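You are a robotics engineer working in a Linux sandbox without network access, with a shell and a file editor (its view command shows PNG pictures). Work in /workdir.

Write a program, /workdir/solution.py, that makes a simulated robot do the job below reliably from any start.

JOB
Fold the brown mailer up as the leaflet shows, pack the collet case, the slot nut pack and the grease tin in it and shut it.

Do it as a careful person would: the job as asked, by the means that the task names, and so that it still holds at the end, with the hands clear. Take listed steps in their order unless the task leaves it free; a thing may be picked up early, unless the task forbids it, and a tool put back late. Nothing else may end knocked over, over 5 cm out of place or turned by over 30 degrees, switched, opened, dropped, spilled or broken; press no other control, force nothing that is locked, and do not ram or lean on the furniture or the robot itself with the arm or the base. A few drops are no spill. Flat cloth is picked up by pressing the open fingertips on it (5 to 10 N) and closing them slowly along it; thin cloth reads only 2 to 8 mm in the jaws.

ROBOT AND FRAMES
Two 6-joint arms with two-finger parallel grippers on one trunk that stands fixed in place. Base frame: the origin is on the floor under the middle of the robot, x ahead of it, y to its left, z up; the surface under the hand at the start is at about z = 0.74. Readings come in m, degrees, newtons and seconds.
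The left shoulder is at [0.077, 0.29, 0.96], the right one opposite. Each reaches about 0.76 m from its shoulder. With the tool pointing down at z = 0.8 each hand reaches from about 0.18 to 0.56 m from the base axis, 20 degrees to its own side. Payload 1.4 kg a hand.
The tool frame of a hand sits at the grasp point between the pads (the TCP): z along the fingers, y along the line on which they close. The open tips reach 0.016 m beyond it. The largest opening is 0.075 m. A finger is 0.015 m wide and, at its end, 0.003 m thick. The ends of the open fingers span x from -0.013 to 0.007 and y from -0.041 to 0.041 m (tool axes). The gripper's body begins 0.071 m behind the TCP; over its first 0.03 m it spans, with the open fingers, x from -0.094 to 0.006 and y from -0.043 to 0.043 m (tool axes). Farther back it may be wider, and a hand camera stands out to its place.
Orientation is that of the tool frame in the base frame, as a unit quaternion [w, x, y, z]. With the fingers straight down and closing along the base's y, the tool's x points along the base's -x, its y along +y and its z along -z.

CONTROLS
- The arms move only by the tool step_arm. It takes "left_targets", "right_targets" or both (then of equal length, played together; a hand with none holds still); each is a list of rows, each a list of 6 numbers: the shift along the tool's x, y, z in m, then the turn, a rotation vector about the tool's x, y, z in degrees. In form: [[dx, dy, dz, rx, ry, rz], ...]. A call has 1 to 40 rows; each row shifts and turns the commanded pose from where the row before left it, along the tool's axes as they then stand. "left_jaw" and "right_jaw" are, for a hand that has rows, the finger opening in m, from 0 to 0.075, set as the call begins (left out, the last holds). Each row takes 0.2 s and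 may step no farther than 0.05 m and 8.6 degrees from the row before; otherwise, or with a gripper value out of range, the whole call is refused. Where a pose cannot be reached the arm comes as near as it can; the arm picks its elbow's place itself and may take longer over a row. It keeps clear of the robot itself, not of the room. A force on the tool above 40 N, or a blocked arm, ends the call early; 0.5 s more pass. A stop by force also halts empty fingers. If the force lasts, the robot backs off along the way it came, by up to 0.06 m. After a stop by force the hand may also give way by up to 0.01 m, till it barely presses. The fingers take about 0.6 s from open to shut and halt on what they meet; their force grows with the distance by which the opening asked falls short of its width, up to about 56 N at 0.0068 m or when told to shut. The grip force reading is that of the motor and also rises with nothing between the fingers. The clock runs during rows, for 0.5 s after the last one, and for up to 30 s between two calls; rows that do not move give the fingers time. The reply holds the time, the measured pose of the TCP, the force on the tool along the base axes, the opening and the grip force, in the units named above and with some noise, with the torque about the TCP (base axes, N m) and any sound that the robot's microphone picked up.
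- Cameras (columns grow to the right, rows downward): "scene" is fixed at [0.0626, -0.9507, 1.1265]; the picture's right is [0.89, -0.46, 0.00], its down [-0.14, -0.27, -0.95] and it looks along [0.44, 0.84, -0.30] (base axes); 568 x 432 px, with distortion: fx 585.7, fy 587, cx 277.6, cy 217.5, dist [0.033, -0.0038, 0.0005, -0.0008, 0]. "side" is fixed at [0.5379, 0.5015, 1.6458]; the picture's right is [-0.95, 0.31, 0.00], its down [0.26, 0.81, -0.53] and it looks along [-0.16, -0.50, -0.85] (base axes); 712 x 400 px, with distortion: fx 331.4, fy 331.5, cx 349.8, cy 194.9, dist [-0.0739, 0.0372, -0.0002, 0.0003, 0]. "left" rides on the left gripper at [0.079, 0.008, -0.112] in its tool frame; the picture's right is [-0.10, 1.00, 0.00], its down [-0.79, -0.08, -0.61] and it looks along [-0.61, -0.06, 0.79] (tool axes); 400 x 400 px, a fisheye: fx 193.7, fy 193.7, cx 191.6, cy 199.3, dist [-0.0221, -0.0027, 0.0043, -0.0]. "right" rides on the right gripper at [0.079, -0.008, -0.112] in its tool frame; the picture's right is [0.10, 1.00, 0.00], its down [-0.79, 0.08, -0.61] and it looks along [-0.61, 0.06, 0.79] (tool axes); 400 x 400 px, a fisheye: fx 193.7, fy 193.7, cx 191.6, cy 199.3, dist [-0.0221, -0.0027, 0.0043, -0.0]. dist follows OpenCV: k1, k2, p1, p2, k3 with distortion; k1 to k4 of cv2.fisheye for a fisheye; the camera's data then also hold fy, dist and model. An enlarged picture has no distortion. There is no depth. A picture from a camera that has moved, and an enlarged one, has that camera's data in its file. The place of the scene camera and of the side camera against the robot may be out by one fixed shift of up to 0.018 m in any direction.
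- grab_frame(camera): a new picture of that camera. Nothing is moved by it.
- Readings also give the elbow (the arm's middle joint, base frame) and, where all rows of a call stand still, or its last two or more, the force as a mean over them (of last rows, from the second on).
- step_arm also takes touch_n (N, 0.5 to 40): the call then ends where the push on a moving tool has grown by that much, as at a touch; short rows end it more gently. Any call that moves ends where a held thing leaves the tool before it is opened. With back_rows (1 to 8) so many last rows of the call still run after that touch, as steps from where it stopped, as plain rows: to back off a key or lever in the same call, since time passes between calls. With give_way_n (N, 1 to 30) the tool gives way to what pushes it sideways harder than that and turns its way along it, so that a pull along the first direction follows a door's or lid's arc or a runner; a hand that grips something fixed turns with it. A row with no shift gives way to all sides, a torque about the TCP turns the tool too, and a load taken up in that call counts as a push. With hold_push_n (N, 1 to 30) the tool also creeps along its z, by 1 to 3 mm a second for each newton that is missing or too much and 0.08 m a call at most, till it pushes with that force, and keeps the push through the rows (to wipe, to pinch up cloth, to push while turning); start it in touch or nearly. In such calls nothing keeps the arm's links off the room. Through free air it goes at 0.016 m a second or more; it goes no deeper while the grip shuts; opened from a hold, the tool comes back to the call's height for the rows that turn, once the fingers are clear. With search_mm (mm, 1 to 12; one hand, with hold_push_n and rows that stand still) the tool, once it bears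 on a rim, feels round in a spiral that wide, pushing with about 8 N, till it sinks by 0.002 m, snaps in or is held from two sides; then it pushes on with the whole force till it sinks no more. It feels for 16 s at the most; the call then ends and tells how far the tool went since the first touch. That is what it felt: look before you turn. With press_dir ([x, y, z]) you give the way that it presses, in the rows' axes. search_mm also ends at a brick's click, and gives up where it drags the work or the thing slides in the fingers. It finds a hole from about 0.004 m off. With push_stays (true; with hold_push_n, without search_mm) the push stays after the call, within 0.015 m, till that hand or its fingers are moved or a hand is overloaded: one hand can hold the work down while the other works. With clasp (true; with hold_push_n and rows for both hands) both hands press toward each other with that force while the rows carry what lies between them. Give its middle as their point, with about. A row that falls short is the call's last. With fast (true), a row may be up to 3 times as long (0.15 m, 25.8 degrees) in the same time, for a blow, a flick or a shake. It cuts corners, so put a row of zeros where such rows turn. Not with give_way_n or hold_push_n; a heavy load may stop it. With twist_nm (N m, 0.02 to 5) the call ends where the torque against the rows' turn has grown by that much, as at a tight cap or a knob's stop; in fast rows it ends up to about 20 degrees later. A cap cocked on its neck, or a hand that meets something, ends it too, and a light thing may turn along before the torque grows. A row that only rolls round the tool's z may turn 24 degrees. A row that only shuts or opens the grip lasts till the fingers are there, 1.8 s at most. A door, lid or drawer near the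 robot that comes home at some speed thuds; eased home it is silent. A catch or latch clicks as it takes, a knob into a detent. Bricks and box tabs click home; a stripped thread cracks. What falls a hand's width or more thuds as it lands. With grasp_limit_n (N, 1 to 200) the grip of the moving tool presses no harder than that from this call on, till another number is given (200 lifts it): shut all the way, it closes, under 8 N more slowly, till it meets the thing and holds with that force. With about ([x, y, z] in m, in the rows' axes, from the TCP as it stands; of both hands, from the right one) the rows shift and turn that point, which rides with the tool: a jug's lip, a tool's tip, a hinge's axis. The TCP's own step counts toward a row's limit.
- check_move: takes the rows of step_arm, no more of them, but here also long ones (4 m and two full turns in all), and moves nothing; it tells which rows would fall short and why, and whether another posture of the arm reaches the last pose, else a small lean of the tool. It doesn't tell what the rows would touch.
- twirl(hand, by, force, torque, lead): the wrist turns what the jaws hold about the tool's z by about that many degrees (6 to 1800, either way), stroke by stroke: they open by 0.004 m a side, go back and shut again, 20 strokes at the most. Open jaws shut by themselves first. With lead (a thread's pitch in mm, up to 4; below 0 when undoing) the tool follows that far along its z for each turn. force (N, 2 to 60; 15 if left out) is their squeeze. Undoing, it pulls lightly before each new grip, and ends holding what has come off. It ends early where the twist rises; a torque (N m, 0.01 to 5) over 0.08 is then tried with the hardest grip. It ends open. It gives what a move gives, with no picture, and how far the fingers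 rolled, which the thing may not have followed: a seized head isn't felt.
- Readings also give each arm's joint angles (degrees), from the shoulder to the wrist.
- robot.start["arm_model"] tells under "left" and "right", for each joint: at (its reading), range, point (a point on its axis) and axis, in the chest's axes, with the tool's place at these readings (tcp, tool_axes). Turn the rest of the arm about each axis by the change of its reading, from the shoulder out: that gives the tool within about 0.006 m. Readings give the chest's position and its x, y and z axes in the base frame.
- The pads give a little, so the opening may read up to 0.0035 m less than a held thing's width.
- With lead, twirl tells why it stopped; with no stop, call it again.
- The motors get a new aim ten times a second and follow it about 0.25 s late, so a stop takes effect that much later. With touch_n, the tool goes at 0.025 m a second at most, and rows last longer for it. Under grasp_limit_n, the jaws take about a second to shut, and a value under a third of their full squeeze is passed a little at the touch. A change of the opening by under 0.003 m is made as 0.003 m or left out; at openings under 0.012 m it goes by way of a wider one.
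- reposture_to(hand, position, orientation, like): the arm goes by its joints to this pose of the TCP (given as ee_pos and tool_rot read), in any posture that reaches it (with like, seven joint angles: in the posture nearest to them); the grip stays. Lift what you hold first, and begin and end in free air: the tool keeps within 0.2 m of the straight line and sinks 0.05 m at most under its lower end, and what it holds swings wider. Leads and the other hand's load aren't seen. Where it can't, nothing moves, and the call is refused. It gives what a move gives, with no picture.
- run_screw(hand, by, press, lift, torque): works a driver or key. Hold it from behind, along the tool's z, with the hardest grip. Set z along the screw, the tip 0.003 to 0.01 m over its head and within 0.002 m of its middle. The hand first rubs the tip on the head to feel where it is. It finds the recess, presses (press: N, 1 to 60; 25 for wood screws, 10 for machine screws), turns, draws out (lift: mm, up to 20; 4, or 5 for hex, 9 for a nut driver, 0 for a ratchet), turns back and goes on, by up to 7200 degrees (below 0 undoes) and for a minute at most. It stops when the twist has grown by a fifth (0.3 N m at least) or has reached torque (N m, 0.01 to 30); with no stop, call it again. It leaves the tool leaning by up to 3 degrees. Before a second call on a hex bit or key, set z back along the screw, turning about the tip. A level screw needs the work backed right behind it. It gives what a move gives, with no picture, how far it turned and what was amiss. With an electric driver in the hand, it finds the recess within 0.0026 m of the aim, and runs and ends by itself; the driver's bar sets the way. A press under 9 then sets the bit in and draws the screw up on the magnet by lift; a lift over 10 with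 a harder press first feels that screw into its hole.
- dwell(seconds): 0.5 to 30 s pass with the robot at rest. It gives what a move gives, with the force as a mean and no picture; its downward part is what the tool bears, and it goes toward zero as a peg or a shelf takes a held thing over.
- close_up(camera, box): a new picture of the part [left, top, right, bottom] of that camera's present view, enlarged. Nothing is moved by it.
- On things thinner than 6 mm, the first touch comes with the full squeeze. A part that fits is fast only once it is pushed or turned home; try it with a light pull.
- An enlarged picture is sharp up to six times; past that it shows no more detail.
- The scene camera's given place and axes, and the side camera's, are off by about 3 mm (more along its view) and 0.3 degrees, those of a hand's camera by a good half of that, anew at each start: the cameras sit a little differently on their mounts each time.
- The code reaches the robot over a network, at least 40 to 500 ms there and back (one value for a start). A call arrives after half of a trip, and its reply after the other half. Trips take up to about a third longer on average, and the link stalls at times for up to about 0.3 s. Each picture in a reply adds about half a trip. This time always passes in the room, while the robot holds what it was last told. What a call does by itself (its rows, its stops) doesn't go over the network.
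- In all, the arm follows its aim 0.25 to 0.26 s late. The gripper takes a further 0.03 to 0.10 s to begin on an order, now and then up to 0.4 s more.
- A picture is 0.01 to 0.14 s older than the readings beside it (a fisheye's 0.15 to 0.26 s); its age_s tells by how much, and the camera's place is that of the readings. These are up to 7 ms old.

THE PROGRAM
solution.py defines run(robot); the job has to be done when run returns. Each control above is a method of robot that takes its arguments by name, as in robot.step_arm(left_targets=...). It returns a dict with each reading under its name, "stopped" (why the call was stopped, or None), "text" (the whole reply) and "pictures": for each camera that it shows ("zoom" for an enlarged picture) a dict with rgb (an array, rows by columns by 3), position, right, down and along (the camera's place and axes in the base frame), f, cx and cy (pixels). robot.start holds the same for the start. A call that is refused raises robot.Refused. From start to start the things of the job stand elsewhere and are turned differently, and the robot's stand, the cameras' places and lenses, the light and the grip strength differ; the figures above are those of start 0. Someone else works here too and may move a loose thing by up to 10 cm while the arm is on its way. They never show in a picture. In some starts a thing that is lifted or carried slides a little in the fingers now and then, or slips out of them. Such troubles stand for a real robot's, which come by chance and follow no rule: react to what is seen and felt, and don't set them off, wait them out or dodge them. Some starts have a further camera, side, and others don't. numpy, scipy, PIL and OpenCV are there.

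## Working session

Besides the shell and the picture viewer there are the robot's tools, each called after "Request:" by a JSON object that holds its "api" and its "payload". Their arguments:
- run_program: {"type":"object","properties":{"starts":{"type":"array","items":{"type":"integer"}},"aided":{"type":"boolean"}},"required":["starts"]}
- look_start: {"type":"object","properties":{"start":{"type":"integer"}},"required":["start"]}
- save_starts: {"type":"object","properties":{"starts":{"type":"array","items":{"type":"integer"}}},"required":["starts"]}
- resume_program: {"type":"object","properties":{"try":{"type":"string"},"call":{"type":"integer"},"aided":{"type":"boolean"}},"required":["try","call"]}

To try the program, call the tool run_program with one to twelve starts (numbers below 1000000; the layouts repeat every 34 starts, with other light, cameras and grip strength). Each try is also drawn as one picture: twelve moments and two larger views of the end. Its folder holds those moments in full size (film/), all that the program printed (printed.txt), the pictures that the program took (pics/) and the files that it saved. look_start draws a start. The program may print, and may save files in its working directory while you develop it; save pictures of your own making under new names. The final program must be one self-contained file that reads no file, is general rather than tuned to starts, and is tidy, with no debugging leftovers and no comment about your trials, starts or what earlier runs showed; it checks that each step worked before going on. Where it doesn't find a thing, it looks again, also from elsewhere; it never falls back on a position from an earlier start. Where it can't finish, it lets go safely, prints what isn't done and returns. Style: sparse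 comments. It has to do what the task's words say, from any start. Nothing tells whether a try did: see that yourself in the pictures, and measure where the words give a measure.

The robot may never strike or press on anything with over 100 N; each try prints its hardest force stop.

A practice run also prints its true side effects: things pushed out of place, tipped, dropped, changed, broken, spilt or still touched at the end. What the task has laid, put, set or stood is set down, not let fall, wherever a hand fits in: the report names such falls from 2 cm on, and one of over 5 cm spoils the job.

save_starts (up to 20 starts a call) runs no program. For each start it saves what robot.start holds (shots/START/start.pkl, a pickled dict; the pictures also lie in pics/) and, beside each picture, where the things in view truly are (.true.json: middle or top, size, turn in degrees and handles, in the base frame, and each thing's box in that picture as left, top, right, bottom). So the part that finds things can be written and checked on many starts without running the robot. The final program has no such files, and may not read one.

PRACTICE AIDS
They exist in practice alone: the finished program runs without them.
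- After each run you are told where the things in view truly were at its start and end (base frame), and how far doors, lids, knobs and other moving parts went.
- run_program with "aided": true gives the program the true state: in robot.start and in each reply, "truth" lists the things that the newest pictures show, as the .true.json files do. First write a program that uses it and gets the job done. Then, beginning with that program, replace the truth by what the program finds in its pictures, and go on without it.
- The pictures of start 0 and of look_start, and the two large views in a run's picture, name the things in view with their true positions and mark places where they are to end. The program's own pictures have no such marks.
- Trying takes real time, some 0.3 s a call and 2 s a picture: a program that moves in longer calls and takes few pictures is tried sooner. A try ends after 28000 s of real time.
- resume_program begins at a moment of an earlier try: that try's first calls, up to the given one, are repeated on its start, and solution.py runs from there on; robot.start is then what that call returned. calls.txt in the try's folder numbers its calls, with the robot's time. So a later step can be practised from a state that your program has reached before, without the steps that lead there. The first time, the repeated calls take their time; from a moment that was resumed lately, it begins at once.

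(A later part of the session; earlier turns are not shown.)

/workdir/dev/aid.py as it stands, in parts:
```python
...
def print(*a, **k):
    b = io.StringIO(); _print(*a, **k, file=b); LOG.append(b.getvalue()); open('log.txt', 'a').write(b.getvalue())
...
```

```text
truly, parts that move: brown mailer front wall turns from 90 (shut) to 0 (open) degrees: 0 at the start, 0 to 139.5 on the way, 89.1 at the end; brown mailer tuck flap turns from 90 (shut) to 0 (open) degrees: -0 at the start, -0 to 133.6 on the way, 88.4 at the end; brown mailer lid turns from 90 (shut) to 0 (open) degrees: -0 at the start, -0.4 to 91.1 on the way, 91.1 at the end; brown mailer right lid wing turns from 90 (shut) to 0 (open) degrees: 0 at the start, 0 to 92.7 on the way, 88.7 at the end; brown mailer right front ear turns from 90 (shut) to 0 (open) degrees: -0 at the start, -10.1 to 141.6 on the way, 89.5 at the end; brown mailer left front ear turns from 90 (shut) to 0 (open) degrees: -0 at the start, -5.4 to 150.7 on the way, 89.5 at the end; brown mailer left lid wing turns from 90 (shut) to 0 (open) degrees: 0 at the start, -6 to 91.4 on the way, 88.7 at the end; brown mailer right outer wall turns from 90 (shut) to 0 (open) degrees: -0 at the start, -0 to 90.6 on the way, 89.5 at the end
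bringing the mailer into place: a finger slips off the edge
The mailer is folded, packed and shut.

start 691: the program ran to its end; ended at 1092 s after 946 calls; force stops 0; side effects: none; picture: runs/186_start691/film.png
truly, at the start (base frame, m): brown mailer middle [0.483, -0.013, 0.741], turned 4.0 degrees; collet case middle [0.341, -0.343, 0.75], turned -128.0 degrees; brown mailer inside top [0.483, -0.009, 0.743], turned 4.0 degrees; slot nut pack middle [0.43, -0.34, 0.751], turned 120.0 degrees; grease tin middle [0.393, 0.303, 0.749], turned 60.0 degrees; brown mailer left back ear middle [0.365, 0.059, 0.741], turned to 0.0 degrees (shut 90.0, open 0.0); brown mailer left lid wing middle [0.372, 0.141, 0.741], turned to 0.0 degrees (shut 90.0, open 0.0); brown mailer left wall top middle [0.334, -0.022, 0.741], turned to -0.0 degrees (shut 90.0, open 0.0); brown mailer left inner wall middle [0.305, -0.024, 0.741], turned to -0.0 degrees (shut 90.0, open 0.0); brown mailer left outer wall middle [0.364, -0.02, 0.741], turned to -0.0 degrees (shut 90.0, open 0.0); brown mailer back wall middle [0.478, 0.068, 0.741], turned to -0.0 degrees (shut 90.0, open 0.0); brown mailer lid middle [0.473, 0.147, 0.741], turned to -0.0 degrees (shut 90.0, open 0.0); brown mailer tuck flap middle [0.469, 0.222, 0.741], turned to -0.0 degrees (shut 90.0, open 0.0); brown mailer left front ear middle [0.375, -0.099, 0.741], turned to -0.0 degrees (shut 90.0, open 0.0); brown mailer front wall middle [0.488, -0.093, 0.741], turned to 0.0 degrees (shut 90.0, open 0.0); brown mailer right lid wing middle [0.574, 0.154, 0.741], turned to 0.0 degrees (shut 90.0, open 0.0)
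truly, at the end (base frame, m): brown mailer middle [0.401, 0.031, 0.741], turned -86.0 degrees; collet case middle [0.403, -0.024, 0.753], turned -170.0 degrees; brown mailer inside top [0.405, 0.031, 0.743], turned -86.0 degrees; slot nut pack middle [0.39, 0.085, 0.754], turned -177.0 degrees; grease tin middle [0.387, 0.032, 0.752], turned 65.0 degrees; brown mailer left wall top middle [0.395, 0.121, 0.794], turned to 93.5 degrees (shut 90.0, open 0.0); brown mailer left front ear middle [0.364, 0.119, 0.767], turned to 89.5 degrees (shut 90.0, open 0.0); brown mailer left outer wall middle [0.395, 0.125, 0.768], turned to 89.5 degrees (shut 90.0, open 0.0); brown mailer left lid wing middle [0.395, 0.113, 0.773], turned to 88.7 degrees (shut 90.0, open 0.0); brown mailer left inner wall middle [0.395, 0.117, 0.768], turned to 85.7 degrees (shut 90.0, open 0.0); brown mailer left back ear middle [0.425, 0.123, 0.766], turned to 89.5 degrees (shut 90.0, open 0.0); brown mailer right wall top middle [0.407, -0.059, 0.794], turned to 93.6 degrees (shut 90.0, open 0.0); brown mailer right front ear middle [0.376, -0.061, 0.767], turned to 89.5 degrees (shut 90.0, open 0.0); brown mailer right outer wall middle [0.407, -0.062, 0.768], turned to 89.5 degrees (shut 90.0, open 0.0); brown mailer right inner wall middle [0.407, -0.055, 0.768], turned to 85.7 degrees (shut 90.0, open 0.0); brown mailer right lid wing middle [0.407, -0.051, 0.773], turned to 88.8 degrees (shut 90.0, open 0.0)
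truly, parts that move: brown mailer left back ear turns from 90 (shut) to 0 (open) degrees: 0 at the start, -4.1 to 135.9 on the way, 89.5 at the end; brown mailer left lid wing turns from 90 (shut) to 0 (open) degrees: 0 at the start, -6.3 to 89.9 on the way, 88.7 at the end; brown mailer left wall top turns from 90 (shut) to 0 (open) degrees: -0 at the start, -0.2 to 99 on the way, 93.5 at the end; brown mailer left inner wall turns from 90 (shut) to 0 (open) degrees: -0 at the start, -0.1 to 100.8 on the way, 85.7 at the end; brown mailer left outer wall turns from 90 (shut) to 0 (open) degrees: -0 at the start, -5.3 to 90.7 on the way, 89.5 at the end; brown mailer back wall turns from 90 (shut) to 0 (open) degrees: -0 at the start, -0 to 91.5 on the way, 91.4 at the end; brown mailer lid turns from 90 (shut) to 0 (open) degrees: -0 at the start, -0.7 to 91.1 on the way, 91.1 at the end; brown mailer tuck flap turns from 90 (shut) to 0 (open) degrees: -0 at the start, -0.1 to 137.3 on the way, 88.4 at the end
bringing the mailer into place: a finger slips off the edge
bringing the mailer into place: a finger slips off the edge
bringing the mailer into place: a finger slips off the edge
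The mailer is folded, packed and shut.
```

```bash
cd /workdir && cat dev/ends.py && python3 dev/ends.py 186 705 715 684 686 689 690 && cp tmp/ends.png tmp/ends_a.png && python3 dev/ends.py 186 682 683 685 687 688 691 && cp tmp/ends.png tmp/ends_b.png; for s in 705 715 684 686 689 690 682 683 685 687 688 691; do echo "== $s"; cat runs/186_start$s/printed.txt; done
```

```text
import sys, glob, json, cv2, numpy as np
run, starts = sys.argv[1], sys.argv[2:]
def crop(f, P, half=.13, size=240):
    c = json.load(open(f[:-4] + '.json')); im = cv2.imread(f)
    pos, ri, do, al = (np.array(c[k]) for k in ('position', 'right', 'down', 'along'))
    z = np.array(P) - pos; D = np.linalg.norm(z); z /= D; x = np.cross(z, [0, 0, 1]); x /= np.linalg.norm(x); y = np.cross(z, x)
    g = np.linspace(-half, half, size) / D; r = z + g[None, :, None] * x + g[:, None, None] * y
    a, b, w = r @ ri, r @ do, r @ al; h = np.hypot(a, b) + 1e-9; t = np.arctan2(h, w); fx = c.get('f', c.get('fx'))
    return cv2.remap(im, (c['cx'] + fx * t * a / h).astype('f4'), (c['cy'] + fx * t * b / h).astype('f4'), cv2.INTER_CUBIC)
tiles = []
for s in starts:
    fs = sorted(glob.glob(f'runs/{run}_start{s}/pics/*_right.png'), key=lambda f: int(f.split('/')[-1].split('_')[0]))
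    t = np.hstack([crop(f, (.40, .03, .765)) for f in fs[-2:]])
    tiles.append(cv2.putText(t, s, (4, 18), 0, .65, (0, 255, 255), 2))
cv2.imwrite('tmp/ends.png', np.vstack([np.hstack(tiles[i:i + 3]) for i in range(0, len(tiles), 3)]))
== 705
picking up the collet case: it has moved
The mailer is folded, packed and shut.
== 715
The mailer is folded, packed and shut.
== 684
bringing the mailer into place: a finger slips off the edge
bringing the mailer into place: a finger slips off the edge
rolling a side wall in: the finger slips off the edge
carrying the slot nut pack: stopped in row 7 (right hand): the held thing left the tool; the commanded pose is now the measured one
The mailer is folded, packed and shut.
== 686
The mailer is folded, packed and shut.
== 689
picking up the grease tin: it has moved
The mailer is folded, packed and shut.
== 690
The mailer is folded, packed and shut.
== 682
raising the front wall: the finger slips off the edge
The mailer is folded, packed and shut.
== 683
The mailer is folded, packed and shut.
== 685
picking up the slot nut pack: it has moved
carrying the slot nut pack: stopped in row 15 (right hand): the held thing left the tool; the commanded pose is now the measured one
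carrying the grease tin: stopped in row 15 (left hand): the held thing left the tool; the commanded pose is now the measured one
The mailer is folded, packed and shut.
== 687
The mailer is folded, packed and shut.
== 688
bringing the mailer into place: a finger slips off the edge
The mailer is folded, packed and shut.
== 691
bringing the mailer into place: a finger slips off the edge
bringing the mailer into place: a finger slips off the edge
bringing the mailer into place: a finger slips off the edge
The mailer is folded, packed and shut.
```

View /workdir/tmp/ends_a.png

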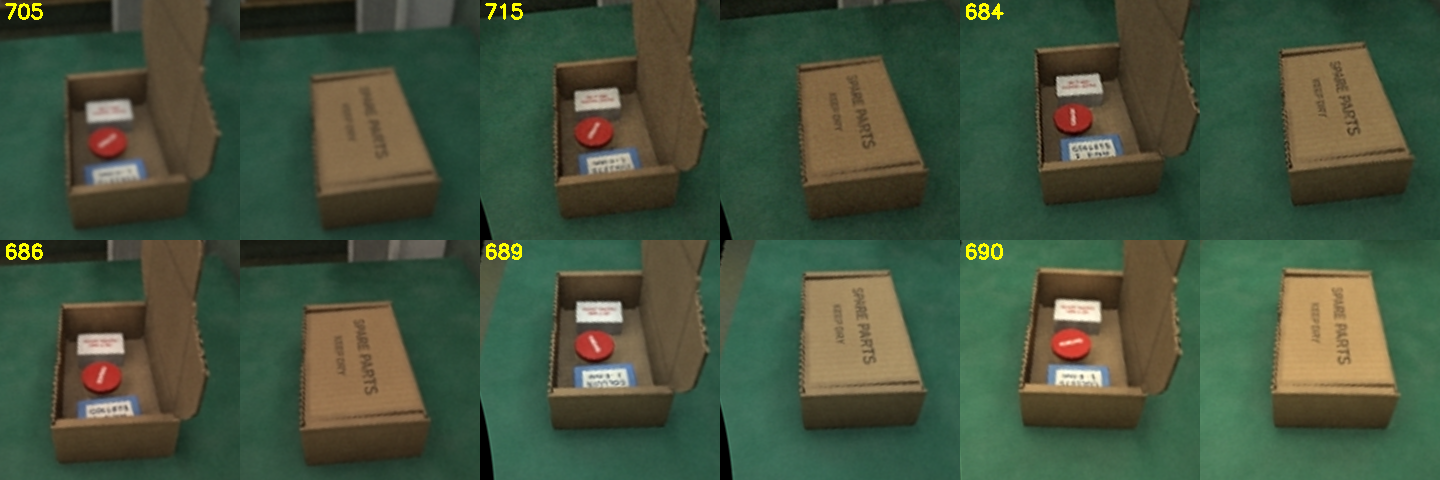

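View /workdir/tmp/ends_b.png

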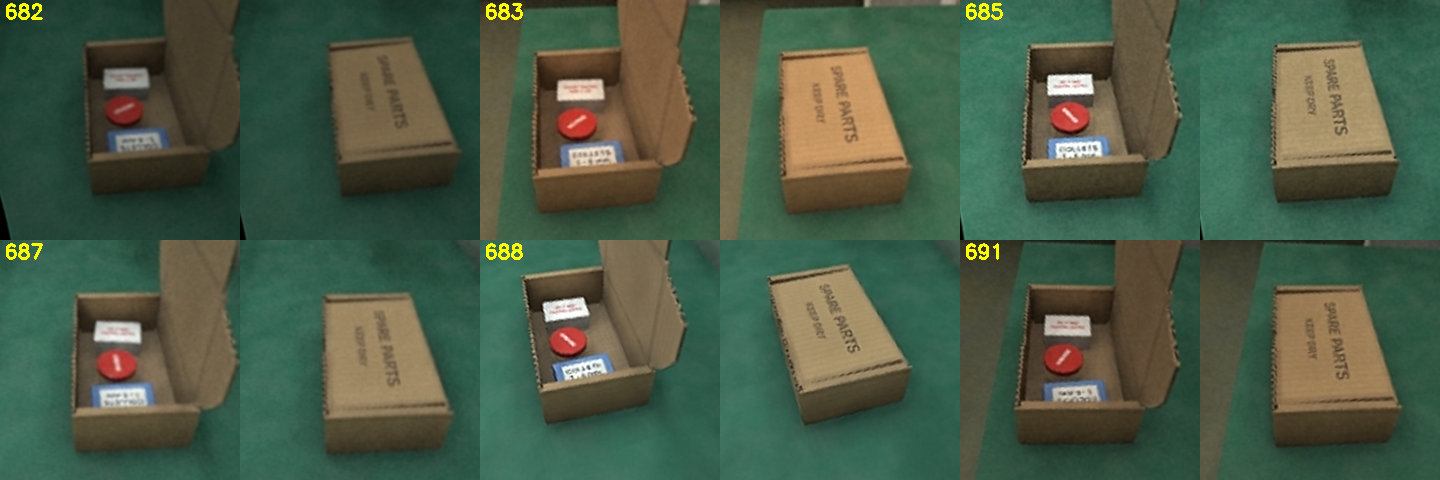

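View /workdir/runs/186_start683/film.png

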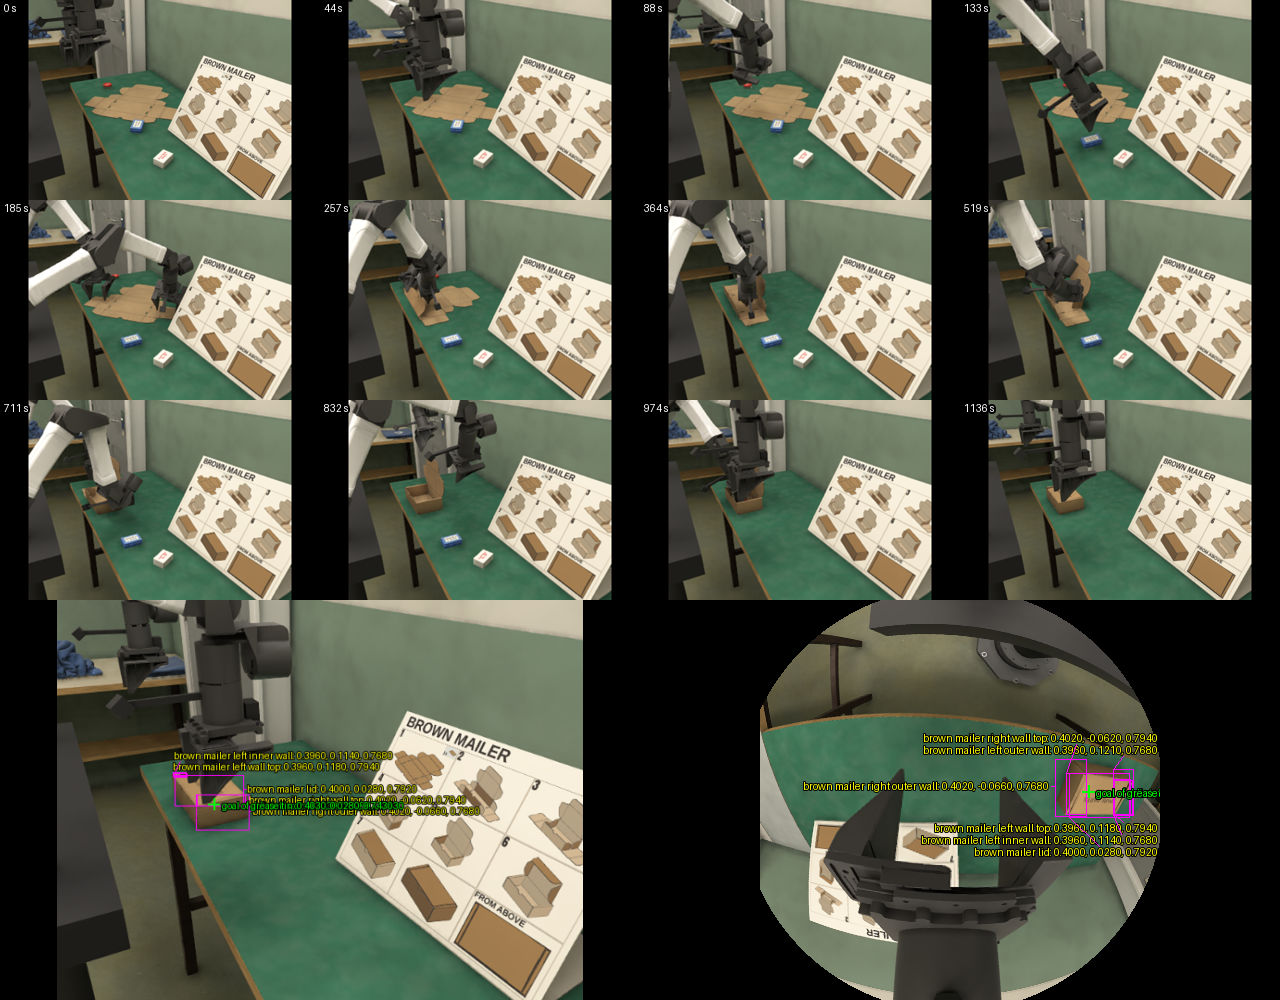

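```bash
cd /workdir && ls runs/186_start689 | head; grep -n -i "stop\|force" runs/186_start689/calls.txt | head; tail -3 runs/186_start689/calls.txt | cut -c1-300; python3 -c "
done=[705, 715, 684, 686, 689, 690, 682, 683, 685, 687, 688, 691]
L={s%34 for s in done}
print(sorted(L)); print([s for s in range(692,730) if s%34 not in L and s not in done])"
```

```text
calls.txt
film
film.png
pics
printed.txt
solution.py
836 940.4 s reposture_to
837 940.5 s check_move
838 941.4 s step_arm
[1, 2, 3, 4, 5, 6, 7, 8, 9, 10, 11, 25]
[692, 693, 694, 695, 696, 697, 698, 699, 700, 701, 702, 703, 704, 706, 707, 708, 709, 710, 711, 712, 713, 714, 726, 727, 728, 729]
```

Request:
{"api": "run_program", "payload": {"starts": [692,693,694,695,696,697,698,699,700,701,702,703]}}

```text
start 692: the program ran to its end; ended at 996 s after 847 calls; force stops 0; side effects: none; picture: runs/187_start692/film.png
truly, at the start (base frame, m): brown mailer middle [0.456, 0.07, 0.741], turned -55.0 degrees; collet case middle [0.56, -0.201, 0.75], turned 151.0 degrees; brown mailer inside top [0.459, 0.073, 0.743], turned -55.0 degrees; slot nut pack middle [0.517, -0.304, 0.751], turned -126.0 degrees; grease tin middle [0.515, 0.345, 0.749], turned -48.0 degrees; brown mailer left front ear middle [0.326, 0.117, 0.741], turned to -0.0 degrees (shut 90.0, open 0.0); brown mailer left wall top middle [0.37, 0.193, 0.741], turned to 0.0 degrees (shut 90.0, open 0.0); brown mailer left outer wall middle [0.387, 0.168, 0.741], turned to -0.0 degrees (shut 90.0, open 0.0); brown mailer left inner wall middle [0.353, 0.217, 0.741], turned to 0.0 degrees (shut 90.0, open 0.0); brown mailer front wall middle [0.391, 0.024, 0.741], turned to 0.0 degrees (shut 90.0, open 0.0); brown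 mailer right front ear middle [0.457, -0.068, 0.741], turned to -0.0 degrees (shut 90.0, open 0.0); brown mailer left back ear middle [0.455, 0.209, 0.741], turned to 0.0 degrees (shut 90.0, open 0.0); brown mailer back wall middle [0.522, 0.117, 0.741], turned to -0.0 degrees (shut 90.0, open 0.0); brown mailer right outer wall middle [0.525, -0.028, 0.741], turned to -0.0 degrees (shut 90.0, open 0.0); brown mailer right wall top middle [0.543, -0.052, 0.741], turned to 0.0 degrees (shut 90.0, open 0.0); brown mailer left lid wing middle [0.529, 0.246, 0.741], turned to 0.0 degrees (shut 90.0, open 0.0)
truly, at the end (base frame, m): brown mailer middle [0.397, 0.037, 0.741], turned -87.0 degrees; collet case middle [0.397, -0.019, 0.753], turned -172.0 degrees; brown mailer inside top [0.401, 0.037, 0.743], turned -87.0 degrees; slot nut pack middle [0.389, 0.09, 0.754], turned -177.0 degrees; grease tin middle [0.388, 0.036, 0.752], turned -51.0 degrees; brown mailer left wall top middle [0.393, 0.127, 0.794], turned to 93.5 degrees (shut 90.0, open 0.0); brown mailer left front ear middle [0.363, 0.126, 0.767], turned to 89.5 degrees (shut 90.0, open 0.0); brown mailer left outer wall middle [0.393, 0.13, 0.768], turned to 89.5 degrees (shut 90.0, open 0.0); brown mailer left lid wing middle [0.394, 0.119, 0.773], turned to 88.7 degrees (shut 90.0, open 0.0); brown mailer left inner wall middle [0.394, 0.123, 0.768], turned to 85.7 degrees (shut 90.0, open 0.0); brown mailer left back ear middle [0.423, 0.128, 0.766], turned to 89.5 degrees (shut 90.0, open 0.0); brown mailer right wall top middle [0.402, -0.053, 0.794], turned to 93.3 degrees (shut 90.0, open 0.0); brown mailer right front ear middle [0.371, -0.055, 0.767], turned to 89.5 degrees (shut 90.0, open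 0.0); brown mailer right outer wall middle [0.402, -0.057, 0.768], turned to 89.5 degrees (shut 90.0, open 0.0); brown mailer lid middle [0.398, 0.037, 0.792], turned to 91.1 degrees (shut 90.0, open 0.0); brown mailer right inner wall middle [0.401, -0.049, 0.768], turned to 85.9 degrees (shut 90.0, open 0.0)
truly, parts that move: brown mailer left front ear turns from 90 (shut) to 0 (open) degrees: -0 at the start, -5.4 to 145.1 on the way, 89.5 at the end; brown mailer left wall top turns from 90 (shut) to 0 (open) degrees: 0 at the start, -0.1 to 98.7 on the way, 93.5 at the end; brown mailer left outer wall turns from 90 (shut) to 0 (open) degrees: -0 at the start, -3 to 90.5 on the way, 89.5 at the end; brown mailer left inner wall turns from 90 (shut) to 0 (open) degrees: 0 at the start, -0.1 to 106.1 on the way, 85.7 at the end; brown mailer front wall turns from 90 (shut) to 0 (open) degrees: 0 at the start, 0 to 139.7 on the way, 89.1 at the end; brown mailer right front ear turns from 90 (shut) to 0 (open) degrees: -0 at the start, -10.5 to 143 on the way, 89.5 at the end; brown mailer left back ear turns from 90 (shut) to 0 (open) degrees: 0 at the start, -4.1 to 132.9 on the way, 89.5 at the end; brown mailer back wall turns from 90 (shut) to 0 (open) degrees: -0 at the start, -0 to 91.5 on the way, 91.4 at the end
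The mailer is folded, packed and shut.

start 693: the program ran to its end; ended at 1148 s after 946 calls; force stops 0; side effects: none; picture: runs/187_start693/film.png
truly, at the start (base frame, m): brown mailer middle [0.42, 0.181, 0.741], turned -179.0 degrees; collet case middle [0.329, -0.203, 0.75], turned 24.0 degrees; brown mailer inside top [0.42, 0.177, 0.743], turned -179.0 degrees; slot nut pack middle [0.561, -0.13, 0.751], turned 49.0 degrees; grease tin middle [0.273, 0.359, 0.749], turned -20.0 degrees; brown mailer right front ear middle [0.306, 0.259, 0.741], turned to -0.0 degrees (shut 90.0, open 0.0); brown mailer front wall middle [0.419, 0.262, 0.741], turned to 0.0 degrees (shut 90.0, open 0.0); brown mailer right lid wing middle [0.321, 0.019, 0.741], turned to 0.0 degrees (shut 90.0, open 0.0); brown mailer tuck flap middle [0.424, -0.053, 0.741], turned to -0.0 degrees (shut 90.0, open 0.0); brown mailer right outer wall middle [0.3, 0.18, 0.741], turned to -0.0 degrees (shut 90.0, open 0.0); brown mailer lid middle [0.423, 0.022, 0.741], turned to -0.0 degrees (shut 90.0, open 0.0); brown mailer right wall top middle [0.27, 0.179, 0.741], turned to 0.0 degrees (shut 90.0, open 0.0); brown mailer right inner wall middle [0.241, 0.179, 0.741], turned to 0.0 degrees (shut 90.0, open 0.0); brown mailer left front ear middle [0.532, 0.262, 0.741], turned to -0.0 degrees (shut 90.0, open 0.0); brown mailer right back ear middle [0.308, 0.1, 0.741], turned to 0.0 degrees (shut 90.0, open 0.0); brown mailer back wall middle [0.421, 0.101, 0.741], turned to -0.0 degrees (shut 90.0, open 0.0)
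truly, at the end (base frame, m): brown mailer middle [0.398, 0.023, 0.741], turned -93.0 degrees; collet case middle [0.394, -0.03, 0.753], turned -3.0 degrees; brown mailer inside top [0.402, 0.023, 0.743], turned -93.0 degrees; slot nut pack middle [0.394, 0.078, 0.754], turned -3.0 degrees; grease tin middle [0.384, 0.025, 0.752], turned -100.0 degrees; brown mailer left wall top middle [0.402, 0.113, 0.794], turned to 93.5 degrees (shut 90.0, open 0.0); brown mailer left front ear middle [0.371, 0.114, 0.767], turned to 89.5 degrees (shut 90.0, open 0.0); brown mailer left outer wall middle [0.402, 0.116, 0.768], turned to 89.5 degrees (shut 90.0, open 0.0); brown mailer left lid wing middle [0.402, 0.105, 0.773], turned to 88.7 degrees (shut 90.0, open 0.0); brown mailer left inner wall middle [0.402, 0.109, 0.768], turned to 85.8 degrees (shut 90.0, open 0.0); brown mailer left back ear middle [0.432, 0.112, 0.766], turned to 89.5 degrees (shut 90.0, open 0.0); leaflet middle [0.594, -0.407, 0.873], turned -89.0 degrees; brown mailer right wall top middle [0.394, -0.067, 0.794], turned to 93.4 degrees (shut 90.0, open 0.0); brown mailer right front ear middle [0.363, -0.066, 0.767], turned to 89.5 degrees (shut 90.0, open 0.0); brown mailer right outer wall middle [0.394, -0.071, 0.768], turned to 89.5 degrees (shut 90.0, open 0.0); brown mailer right inner wall middle [0.394, -0.063, 0.768], turned to 85.8 degrees (shut 90.0, open 0.0)
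truly, parts that move: brown mailer right front ear turns from 90 (shut) to 0 (open) degrees: -0 at the start, -9.4 to 142.6 on the way, 89.5 at the end; brown mailer front wall turns from 90 (shut) to 0 (open) degrees: 0 at the start, 0 to 139.2 on the way, 89.2 at the end; brown mailer right lid wing turns from 90 (shut) to 0 (open) degrees: 0 at the start, 0 to 91.6 on the way, 88.7 at the end; brown mailer tuck flap turns from 90 (shut) to 0 (open) degrees: -0 at the start, -0 to 131.5 on the way, 88.2 at the end; brown mailer right outer wall turns from 90 (shut) to 0 (open) degrees: -0 at the start, -0.2 to 90.5 on the way, 89.5 at the end; brown mailer lid turns from 90 (shut) to 0 (open) degrees: -0 at the start, -0.5 to 91.3 on the way, 91.3 at the end; brown mailer right wall top turns from 90 (shut) to 0 (open) degrees: 0 at the start, -0.1 to 94.9 on the way, 93.4 at the end; brown mailer right inner wall turns from 90 (shut) to 0 (open) degrees: 0 at the start, 0 to 109.8 on the way, 85.8 at the end
picking up the collet case: it has moved
bringing the mailer into place: a finger slips off the edge
raising the front wall: the finger slips off the edge
The mailer is folded, packed and shut.

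start 694: the program ran to its end; ended at 929 s after 835 calls; force stops 0; side effects: none; picture: runs/187_start694/film.png
truly, at the start (base frame, m): brown mailer middle [0.471, 0.086, 0.741], turned -106.0 degrees; collet case middle [0.407, -0.242, 0.75], turned 123.0 degrees; brown mailer inside top [0.474, 0.084, 0.743], turned -106.0 degrees; slot nut pack middle [0.565, -0.134, 0.751], turned -53.0 degrees; grease tin middle [0.515, 0.403, 0.749], turned 63.0 degrees; brown mailer front wall middle [0.393, 0.108, 0.741], turned to 0.0 degrees (shut 90.0, open 0.0); brown mailer left front ear middle [0.426, 0.216, 0.741], turned to -0.0 degrees (shut 90.0, open 0.0); brown mailer right front ear middle [0.363, -0.002, 0.741], turned to -0.0 degrees (shut 90.0, open 0.0); brown mailer left outer wall middle [0.504, 0.201, 0.741], turned to -0.0 degrees (shut 90.0, open 0.0); brown mailer left wall top middle [0.512, 0.23, 0.741], turned to 0.0 degrees (shut 90.0, open 0.0); brown mailer left inner wall middle [0.52, 0.258, 0.741], turned to 0.0 degrees (shut 90.0, open 0.0); brown mailer right outer wall middle [0.438, -0.03, 0.741], turned to -0.0 degrees (shut 90.0, open 0.0); leaflet middle [0.661, -0.434, 0.873], turned -83.0 degrees; brown mailer right wall top middle [0.429, -0.059, 0.741], turned to 0.0 degrees (shut 90.0, open 0.0); brown mailer back wall middle [0.548, 0.063, 0.741], turned to -0.0 degrees (shut 90.0, open 0.0); brown mailer left back ear middle [0.578, 0.173, 0.741], turned to 0.0 degrees (shut 90.0, open 0.0)
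truly, at the end (base frame, m): brown mailer middle [0.403, 0.032, 0.741], turned -92.0 degrees; collet case middle [0.406, -0.021, 0.753], turned 176.0 degrees; brown mailer inside top [0.407, 0.032, 0.743], turned -92.0 degrees; slot nut pack middle [0.405, 0.087, 0.754], turned -3.0 degrees; grease tin middle [0.389, 0.035, 0.752], turned 63.0 degrees; brown mailer left wall top middle [0.405, 0.123, 0.794], turned to 93.6 degrees (shut 90.0, open 0.0); brown mailer left front ear middle [0.374, 0.123, 0.767], turned to 89.5 degrees (shut 90.0, open 0.0); brown mailer left outer wall middle [0.405, 0.126, 0.768], turned to 89.5 degrees (shut 90.0, open 0.0); brown mailer left lid wing middle [0.405, 0.115, 0.773], turned to 88.7 degrees (shut 90.0, open 0.0); brown mailer left inner wall middle [0.405, 0.119, 0.768], turned to 85.6 degrees (shut 90.0, open 0.0); brown mailer left back ear middle [0.435, 0.122, 0.766], turned to 89.5 degrees (shut 90.0, open 0.0); brown mailer right wall top middle [0.4, -0.058, 0.794], turned to 93.5 degrees (shut 90.0, open 0.0); brown mailer right outer wall middle [0.4, -0.061, 0.768], turned to 89.5 degrees (shut 90.0, open 0.0); brown mailer lid middle [0.403, 0.032, 0.792], turned to 91.2 degrees (shut 90.0, open 0.0); brown mailer front wall middle [0.348, 0.034, 0.768], turned to 89.1 degrees (shut 90.0, open 0.0); brown mailer tuck flap middle [0.351, 0.034, 0.767], turned to 88.3 degrees (shut 90.0, open 0.0)
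truly, parts that move: brown mailer front wall turns from 90 (shut) to 0 (open) degrees: 0 at the start, 0 to 139.1 on the way, 89.1 at the end; brown mailer left front ear turns from 90 (shut) to 0 (open) degrees: -0 at the start, -5 to 145.5 on the way, 89.5 at the end; brown mailer right front ear turns from 90 (shut) to 0 (open) degrees: -0 at the start, -9.3 to 147.9 on the way, 89.5 at the end; brown mailer left outer wall turns from 90 (shut) to 0 (open) degrees: -0 at the start, -4.7 to 90.7 on the way, 89.5 at the end; brown mailer left wall top turns from 90 (shut) to 0 (open) degrees: 0 at the start, -0.4 to 98.7 on the way, 93.6 at the end; brown mailer left inner wall turns from 90 (shut) to 0 (open) degrees: 0 at the start, -0.3 to 105.7 on the way, 85.6 at the end; brown mailer right outer wall turns from 90 (shut) to 0 (open) degrees: -0 at the start, -0 to 90.5 on the way, 89.5 at the end; brown mailer right wall top turns from 90 (shut) to 0 (open) degrees: 0 at the start, -0.3 to 95 on the way, 93.5 at the end
The mailer is folded, packed and shut.

start 695: the program ran to its end; ended at 1013 s after 841 calls; force stops 0; side effects: none; picture: runs/187_start695/film.png
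truly, at the start (base frame, m): brown mailer middle [0.421, -0.093, 0.741], turned 23.0 degrees; collet case middle [0.416, -0.319, 0.75], turned 101.0 degrees; brown mailer inside top [0.419, -0.089, 0.743], turned 23.0 degrees; slot nut pack middle [0.337, -0.385, 0.751], turned 91.0 degrees; grease tin middle [0.332, 0.259, 0.749], turned 2.0 degrees; brown mailer left lid wing middle [0.265, 0.016, 0.741], turned to 0.0 degrees (shut 90.0, open 0.0); brown mailer left back ear middle [0.286, -0.064, 0.741], turned to 0.0 degrees (shut 90.0, open 0.0); brown mailer lid middle [0.359, 0.054, 0.741], turned to -0.0 degrees (shut 90.0, open 0.0); brown mailer tuck flap middle [0.33, 0.123, 0.741], turned to -0.0 degrees (shut 90.0, open 0.0); brown mailer back wall middle [0.39, -0.019, 0.741], turned to -0.0 degrees (shut 90.0, open 0.0); brown mailer left outer wall middle [0.31, -0.139, 0.741], turned to -0.0 degrees (shut 90.0, open 0.0); brown mailer left front ear middle [0.347, -0.21, 0.741], turned to -0.0 degrees (shut 90.0, open 0.0); brown mailer left wall top middle [0.283, -0.151, 0.741], turned to -0.0 degrees (shut 90.0, open 0.0); brown mailer left inner wall middle [0.256, -0.162, 0.741], turned to -0.0 degrees (shut 90.0, open 0.0); brown mailer right lid wing middle [0.452, 0.094, 0.741], turned to 0.0 degrees (shut 90.0, open 0.0); brown mailer right back ear middle [0.495, 0.024, 0.741], turned to 0.0 degrees (shut 90.0, open 0.0)
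truly, at the end (base frame, m): brown mailer middle [0.406, 0.043, 0.741], turned -85.0 degrees; collet case middle [0.406, -0.01, 0.753], turned -173.0 degrees; brown mailer inside top [0.41, 0.043, 0.743], turned -85.0 degrees; slot nut pack middle [0.397, 0.097, 0.754], turned 177.0 degrees; grease tin middle [0.395, 0.044, 0.752], turned 14.0 degrees; brown mailer left wall top middle [0.398, 0.133, 0.794], turned to 93.5 degrees (shut 90.0, open 0.0); brown mailer left front ear middle [0.367, 0.13, 0.767], turned to 89.5 degrees (shut 90.0, open 0.0); brown mailer left outer wall middle [0.397, 0.136, 0.768], turned to 89.5 degrees (shut 90.0, open 0.0); brown mailer left lid wing middle [0.398, 0.125, 0.773], turned to 88.7 degrees (shut 90.0, open 0.0); brown mailer left inner wall middle [0.398, 0.129, 0.768], turned to 85.8 degrees (shut 90.0, open 0.0); brown mailer left back ear middle [0.427, 0.135, 0.766], turned to 89.5 degrees (shut 90.0, open 0.0); brown mailer right wall top middle [0.414, -0.047, 0.794], turned to 93.3 degrees (shut 90.0, open 0.0); brown mailer right front ear middle [0.383, -0.05, 0.767], turned to 89.5 degrees (shut 90.0, open 0.0); brown mailer right outer wall middle [0.414, -0.05, 0.768], turned to 89.5 degrees (shut 90.0, open 0.0); brown mailer right inner wall middle [0.413, -0.043, 0.768], turned to 85.9 degrees (shut 90.0, open 0.0); brown mailer right lid wing middle [0.413, -0.039, 0.773], turned to 88.7 degrees (shut 90.0, open 0.0)
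truly, parts that move: brown mailer left lid wing turns from 90 (shut) to 0 (open) degrees: 0 at the start, -6.1 to 91.1 on the way, 88.7 at the end; brown mailer left back ear turns from 90 (shut) to 0 (open) degrees: 0 at the start, -4.5 to 133.9 on the way, 89.5 at the end; brown mailer lid turns from 90 (shut) to 0 (open) degrees: -0 at the start, -0.8 to 91.1 on the way, 91.1 at the end; brown mailer tuck flap turns from 90 (shut) to 0 (open) degrees: -0 at the start, -0 to 137.9 on the way, 88.4 at the end; brown mailer back wall turns from 90 (shut) to 0 (open) degrees: -0 at the start, -0 to 91.5 on the way, 91.4 at the end; brown mailer left outer wall turns from 90 (shut) to 0 (open) degrees: -0 at the start, -1.5 to 90.7 on the way, 89.5 at the end; brown mailer left front ear turns from 90 (shut) to 0 (open) degrees: -0 at the start, -5.4 to 144.4 on the way, 89.5 at the end; brown mailer left wall top turns from 90 (shut) to 0 (open) degrees: -0 at the start, -0 to 98.7 on the way, 93.5 at the end
bringing the mailer into place: a finger slips off the edge
The mailer is folded, packed and shut.

start 696: the program ran to its end; ended at 1056 s after 990 calls; force stops 1, the hardest at 40 N; side effects: none; picture: runs/187_start696/film.png
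truly, at the start (base frame, m): brown mailer middle [0.466, 0.046, 0.741], turned -156.0 degrees; collet case middle [0.487, -0.252, 0.75], turned -88.0 degrees; brown mailer inside top [0.468, 0.043, 0.743], turned -156.0 degrees; slot nut pack middle [0.407, -0.246, 0.751], turned 85.0 degrees; grease tin middle [0.347, 0.173, 0.749], turned 97.0 degrees; brown mailer right front ear middle [0.33, 0.073, 0.741], turned to -0.0 degrees (shut 90.0, open 0.0); brown mailer front wall middle [0.434, 0.12, 0.741], turned to 0.0 degrees (shut 90.0, open 0.0); brown mailer right outer wall middle [0.356, -0.002, 0.741], turned to -0.0 degrees (shut 90.0, open 0.0); brown mailer right wall top middle [0.329, -0.014, 0.741], turned to 0.0 degrees (shut 90.0, open 0.0); brown mailer right inner wall middle [0.302, -0.026, 0.741], turned to 0.0 degrees (shut 90.0, open 0.0); brown mailer right back ear middle [0.395, -0.072, 0.741], turned to 0.0 degrees (shut 90.0, open 0.0); brown mailer left front ear middle [0.538, 0.165, 0.741], turned to -0.0 degrees (shut 90.0, open 0.0); brown mailer back wall middle [0.499, -0.027, 0.741], turned to -0.0 degrees (shut 90.0, open 0.0); leaflet middle [0.645, -0.481, 0.873], turned -90.0 degrees; brown mailer left outer wall middle [0.576, 0.095, 0.741], turned to -0.0 degrees (shut 90.0, open 0.0); brown mailer left wall top middle [0.603, 0.107, 0.741], turned to 0.0 degrees (shut 90.0, open 0.0)
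truly, at the end (base frame, m): brown mailer middle [0.407, 0.032, 0.741], turned -90.0 degrees; collet case middle [0.403, -0.02, 0.753], turned -177.0 degrees; brown mailer inside top [0.411, 0.032, 0.743], turned -90.0 degrees; slot nut pack middle [0.402, 0.085, 0.754], turned -3.0 degrees; grease tin middle [0.394, 0.033, 0.752], turned 99.0 degrees; brown mailer left wall top middle [0.408, 0.122, 0.794], turned to 93.6 degrees (shut 90.0, open 0.0); brown mailer left front ear middle [0.377, 0.122, 0.767], turned to 89.5 degrees (shut 90.0, open 0.0); brown mailer left outer wall middle [0.408, 0.126, 0.768], turned to 89.5 degrees (shut 90.0, open 0.0); brown mailer left lid wing middle [0.408, 0.114, 0.773], turned to 88.7 degrees (shut 90.0, open 0.0); brown mailer left inner wall middle [0.408, 0.118, 0.768], turned to 85.6 degrees (shut 90.0, open 0.0); brown mailer left back ear middle [0.438, 0.122, 0.766], turned to 89.5 degrees (shut 90.0, open 0.0); brown mailer right wall top middle [0.406, -0.058, 0.794], turned to 93.4 degrees (shut 90.0, open 0.0); brown mailer right front ear middle [0.375, -0.058, 0.767], turned to 89.5 degrees (shut 90.0, open 0.0); brown mailer right outer wall middle [0.406, -0.062, 0.768], turned to 89.5 degrees (shut 90.0, open 0.0); brown mailer right inner wall middle [0.406, -0.054, 0.768], turned to 85.8 degrees (shut 90.0, open 0.0); brown mailer right lid wing middle [0.406, -0.05, 0.773], turned to 88.7 degrees (shut 90.0, open 0.0)
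truly, parts that move: brown mailer right front ear turns from 90 (shut) to 0 (open) degrees: -0 at the start, -9.4 to 143.5 on the way, 89.5 at the end; brown mailer front wall turns from 90 (shut) to 0 (open) degrees: 0 at the start, 0 to 139.2 on the way, 89.1 at the end; brown mailer right outer wall turns from 90 (shut) to 0 (open) degrees: -0 at the start, -0.1 to 90.5 on the way, 89.5 at the end; brown mailer right wall top turns from 90 (shut) to 0 (open) degrees: 0 at the start, -0.1 to 95 on the way, 93.4 at the end; brown mailer right inner wall turns from 90 (shut) to 0 (open) degrees: 0 at the start, 0 to 110.3 on the way, 85.8 at the end; brown mailer right back ear turns from 90 (shut) to 0 (open) degrees: 0 at the start, -1.2 to 133.8 on the way, 89.5 at the end; brown mailer left front ear turns from 90 (shut) to 0 (open) degrees: -0 at the start, -5.1 to 140.9 on the way, 89.5 at the end; brown mailer back wall turns from 90 (shut) to 0 (open) degrees: -0 at the start, -0 to 91.5 on the way, 91.4 at the end
bringing the mailer into place: stopped in row 5 (left hand): the force on the tool passed its limit at 40 N (the readings are from after the stop); the commanded pose is now the measured one
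bringing the mailer into place: a finger slips off the edge
bringing the mailer into place: a finger slips off the edge
The mailer is folded, packed and shut.

start 697: the program ran to its end; ended at 1197 s after 775 calls; force stops 0; side effects: none; picture: runs/187_start697/film.png
truly, at the start (base frame, m): brown mailer middle [0.412, 0.118, 0.741], turned -18.0 degrees; collet case middle [0.312, -0.294, 0.75], turned -72.0 degrees; brown mailer inside top [0.414, 0.122, 0.743], turned -18.0 degrees; slot nut pack middle [0.395, -0.338, 0.751], turned -36.0 degrees; grease tin middle [0.286, 0.376, 0.749], turned -42.0 degrees; brown mailer left back ear middle [0.329, 0.228, 0.741], turned to 0.0 degrees (shut 90.0, open 0.0); brown mailer left outer wall middle [0.298, 0.155, 0.741], turned to -0.0 degrees (shut 90.0, open 0.0); brown mailer left wall top middle [0.27, 0.164, 0.741], turned to 0.0 degrees (shut 90.0, open 0.0); brown mailer back wall middle [0.437, 0.194, 0.741], turned to -0.0 degrees (shut 90.0, open 0.0); brown mailer left inner wall middle [0.242, 0.173, 0.741], turned to 0.0 degrees (shut 90.0, open 0.0); brown mailer left lid wing middle [0.366, 0.302, 0.741], turned to 0.0 degrees (shut 90.0, open 0.0); brown mailer left front ear middle [0.28, 0.077, 0.741], turned to -0.0 degrees (shut 90.0, open 0.0); brown mailer front wall middle [0.388, 0.041, 0.741], turned to 0.0 degrees (shut 90.0, open 0.0); brown mailer lid middle [0.462, 0.269, 0.741], turned to -0.0 degrees (shut 90.0, open 0.0); brown mailer right back ear middle [0.545, 0.158, 0.741], turned to 0.0 degrees (shut 90.0, open 0.0); brown mailer right outer wall middle [0.526, 0.081, 0.741], turned to -0.0 degrees (shut 90.0, open 0.0)
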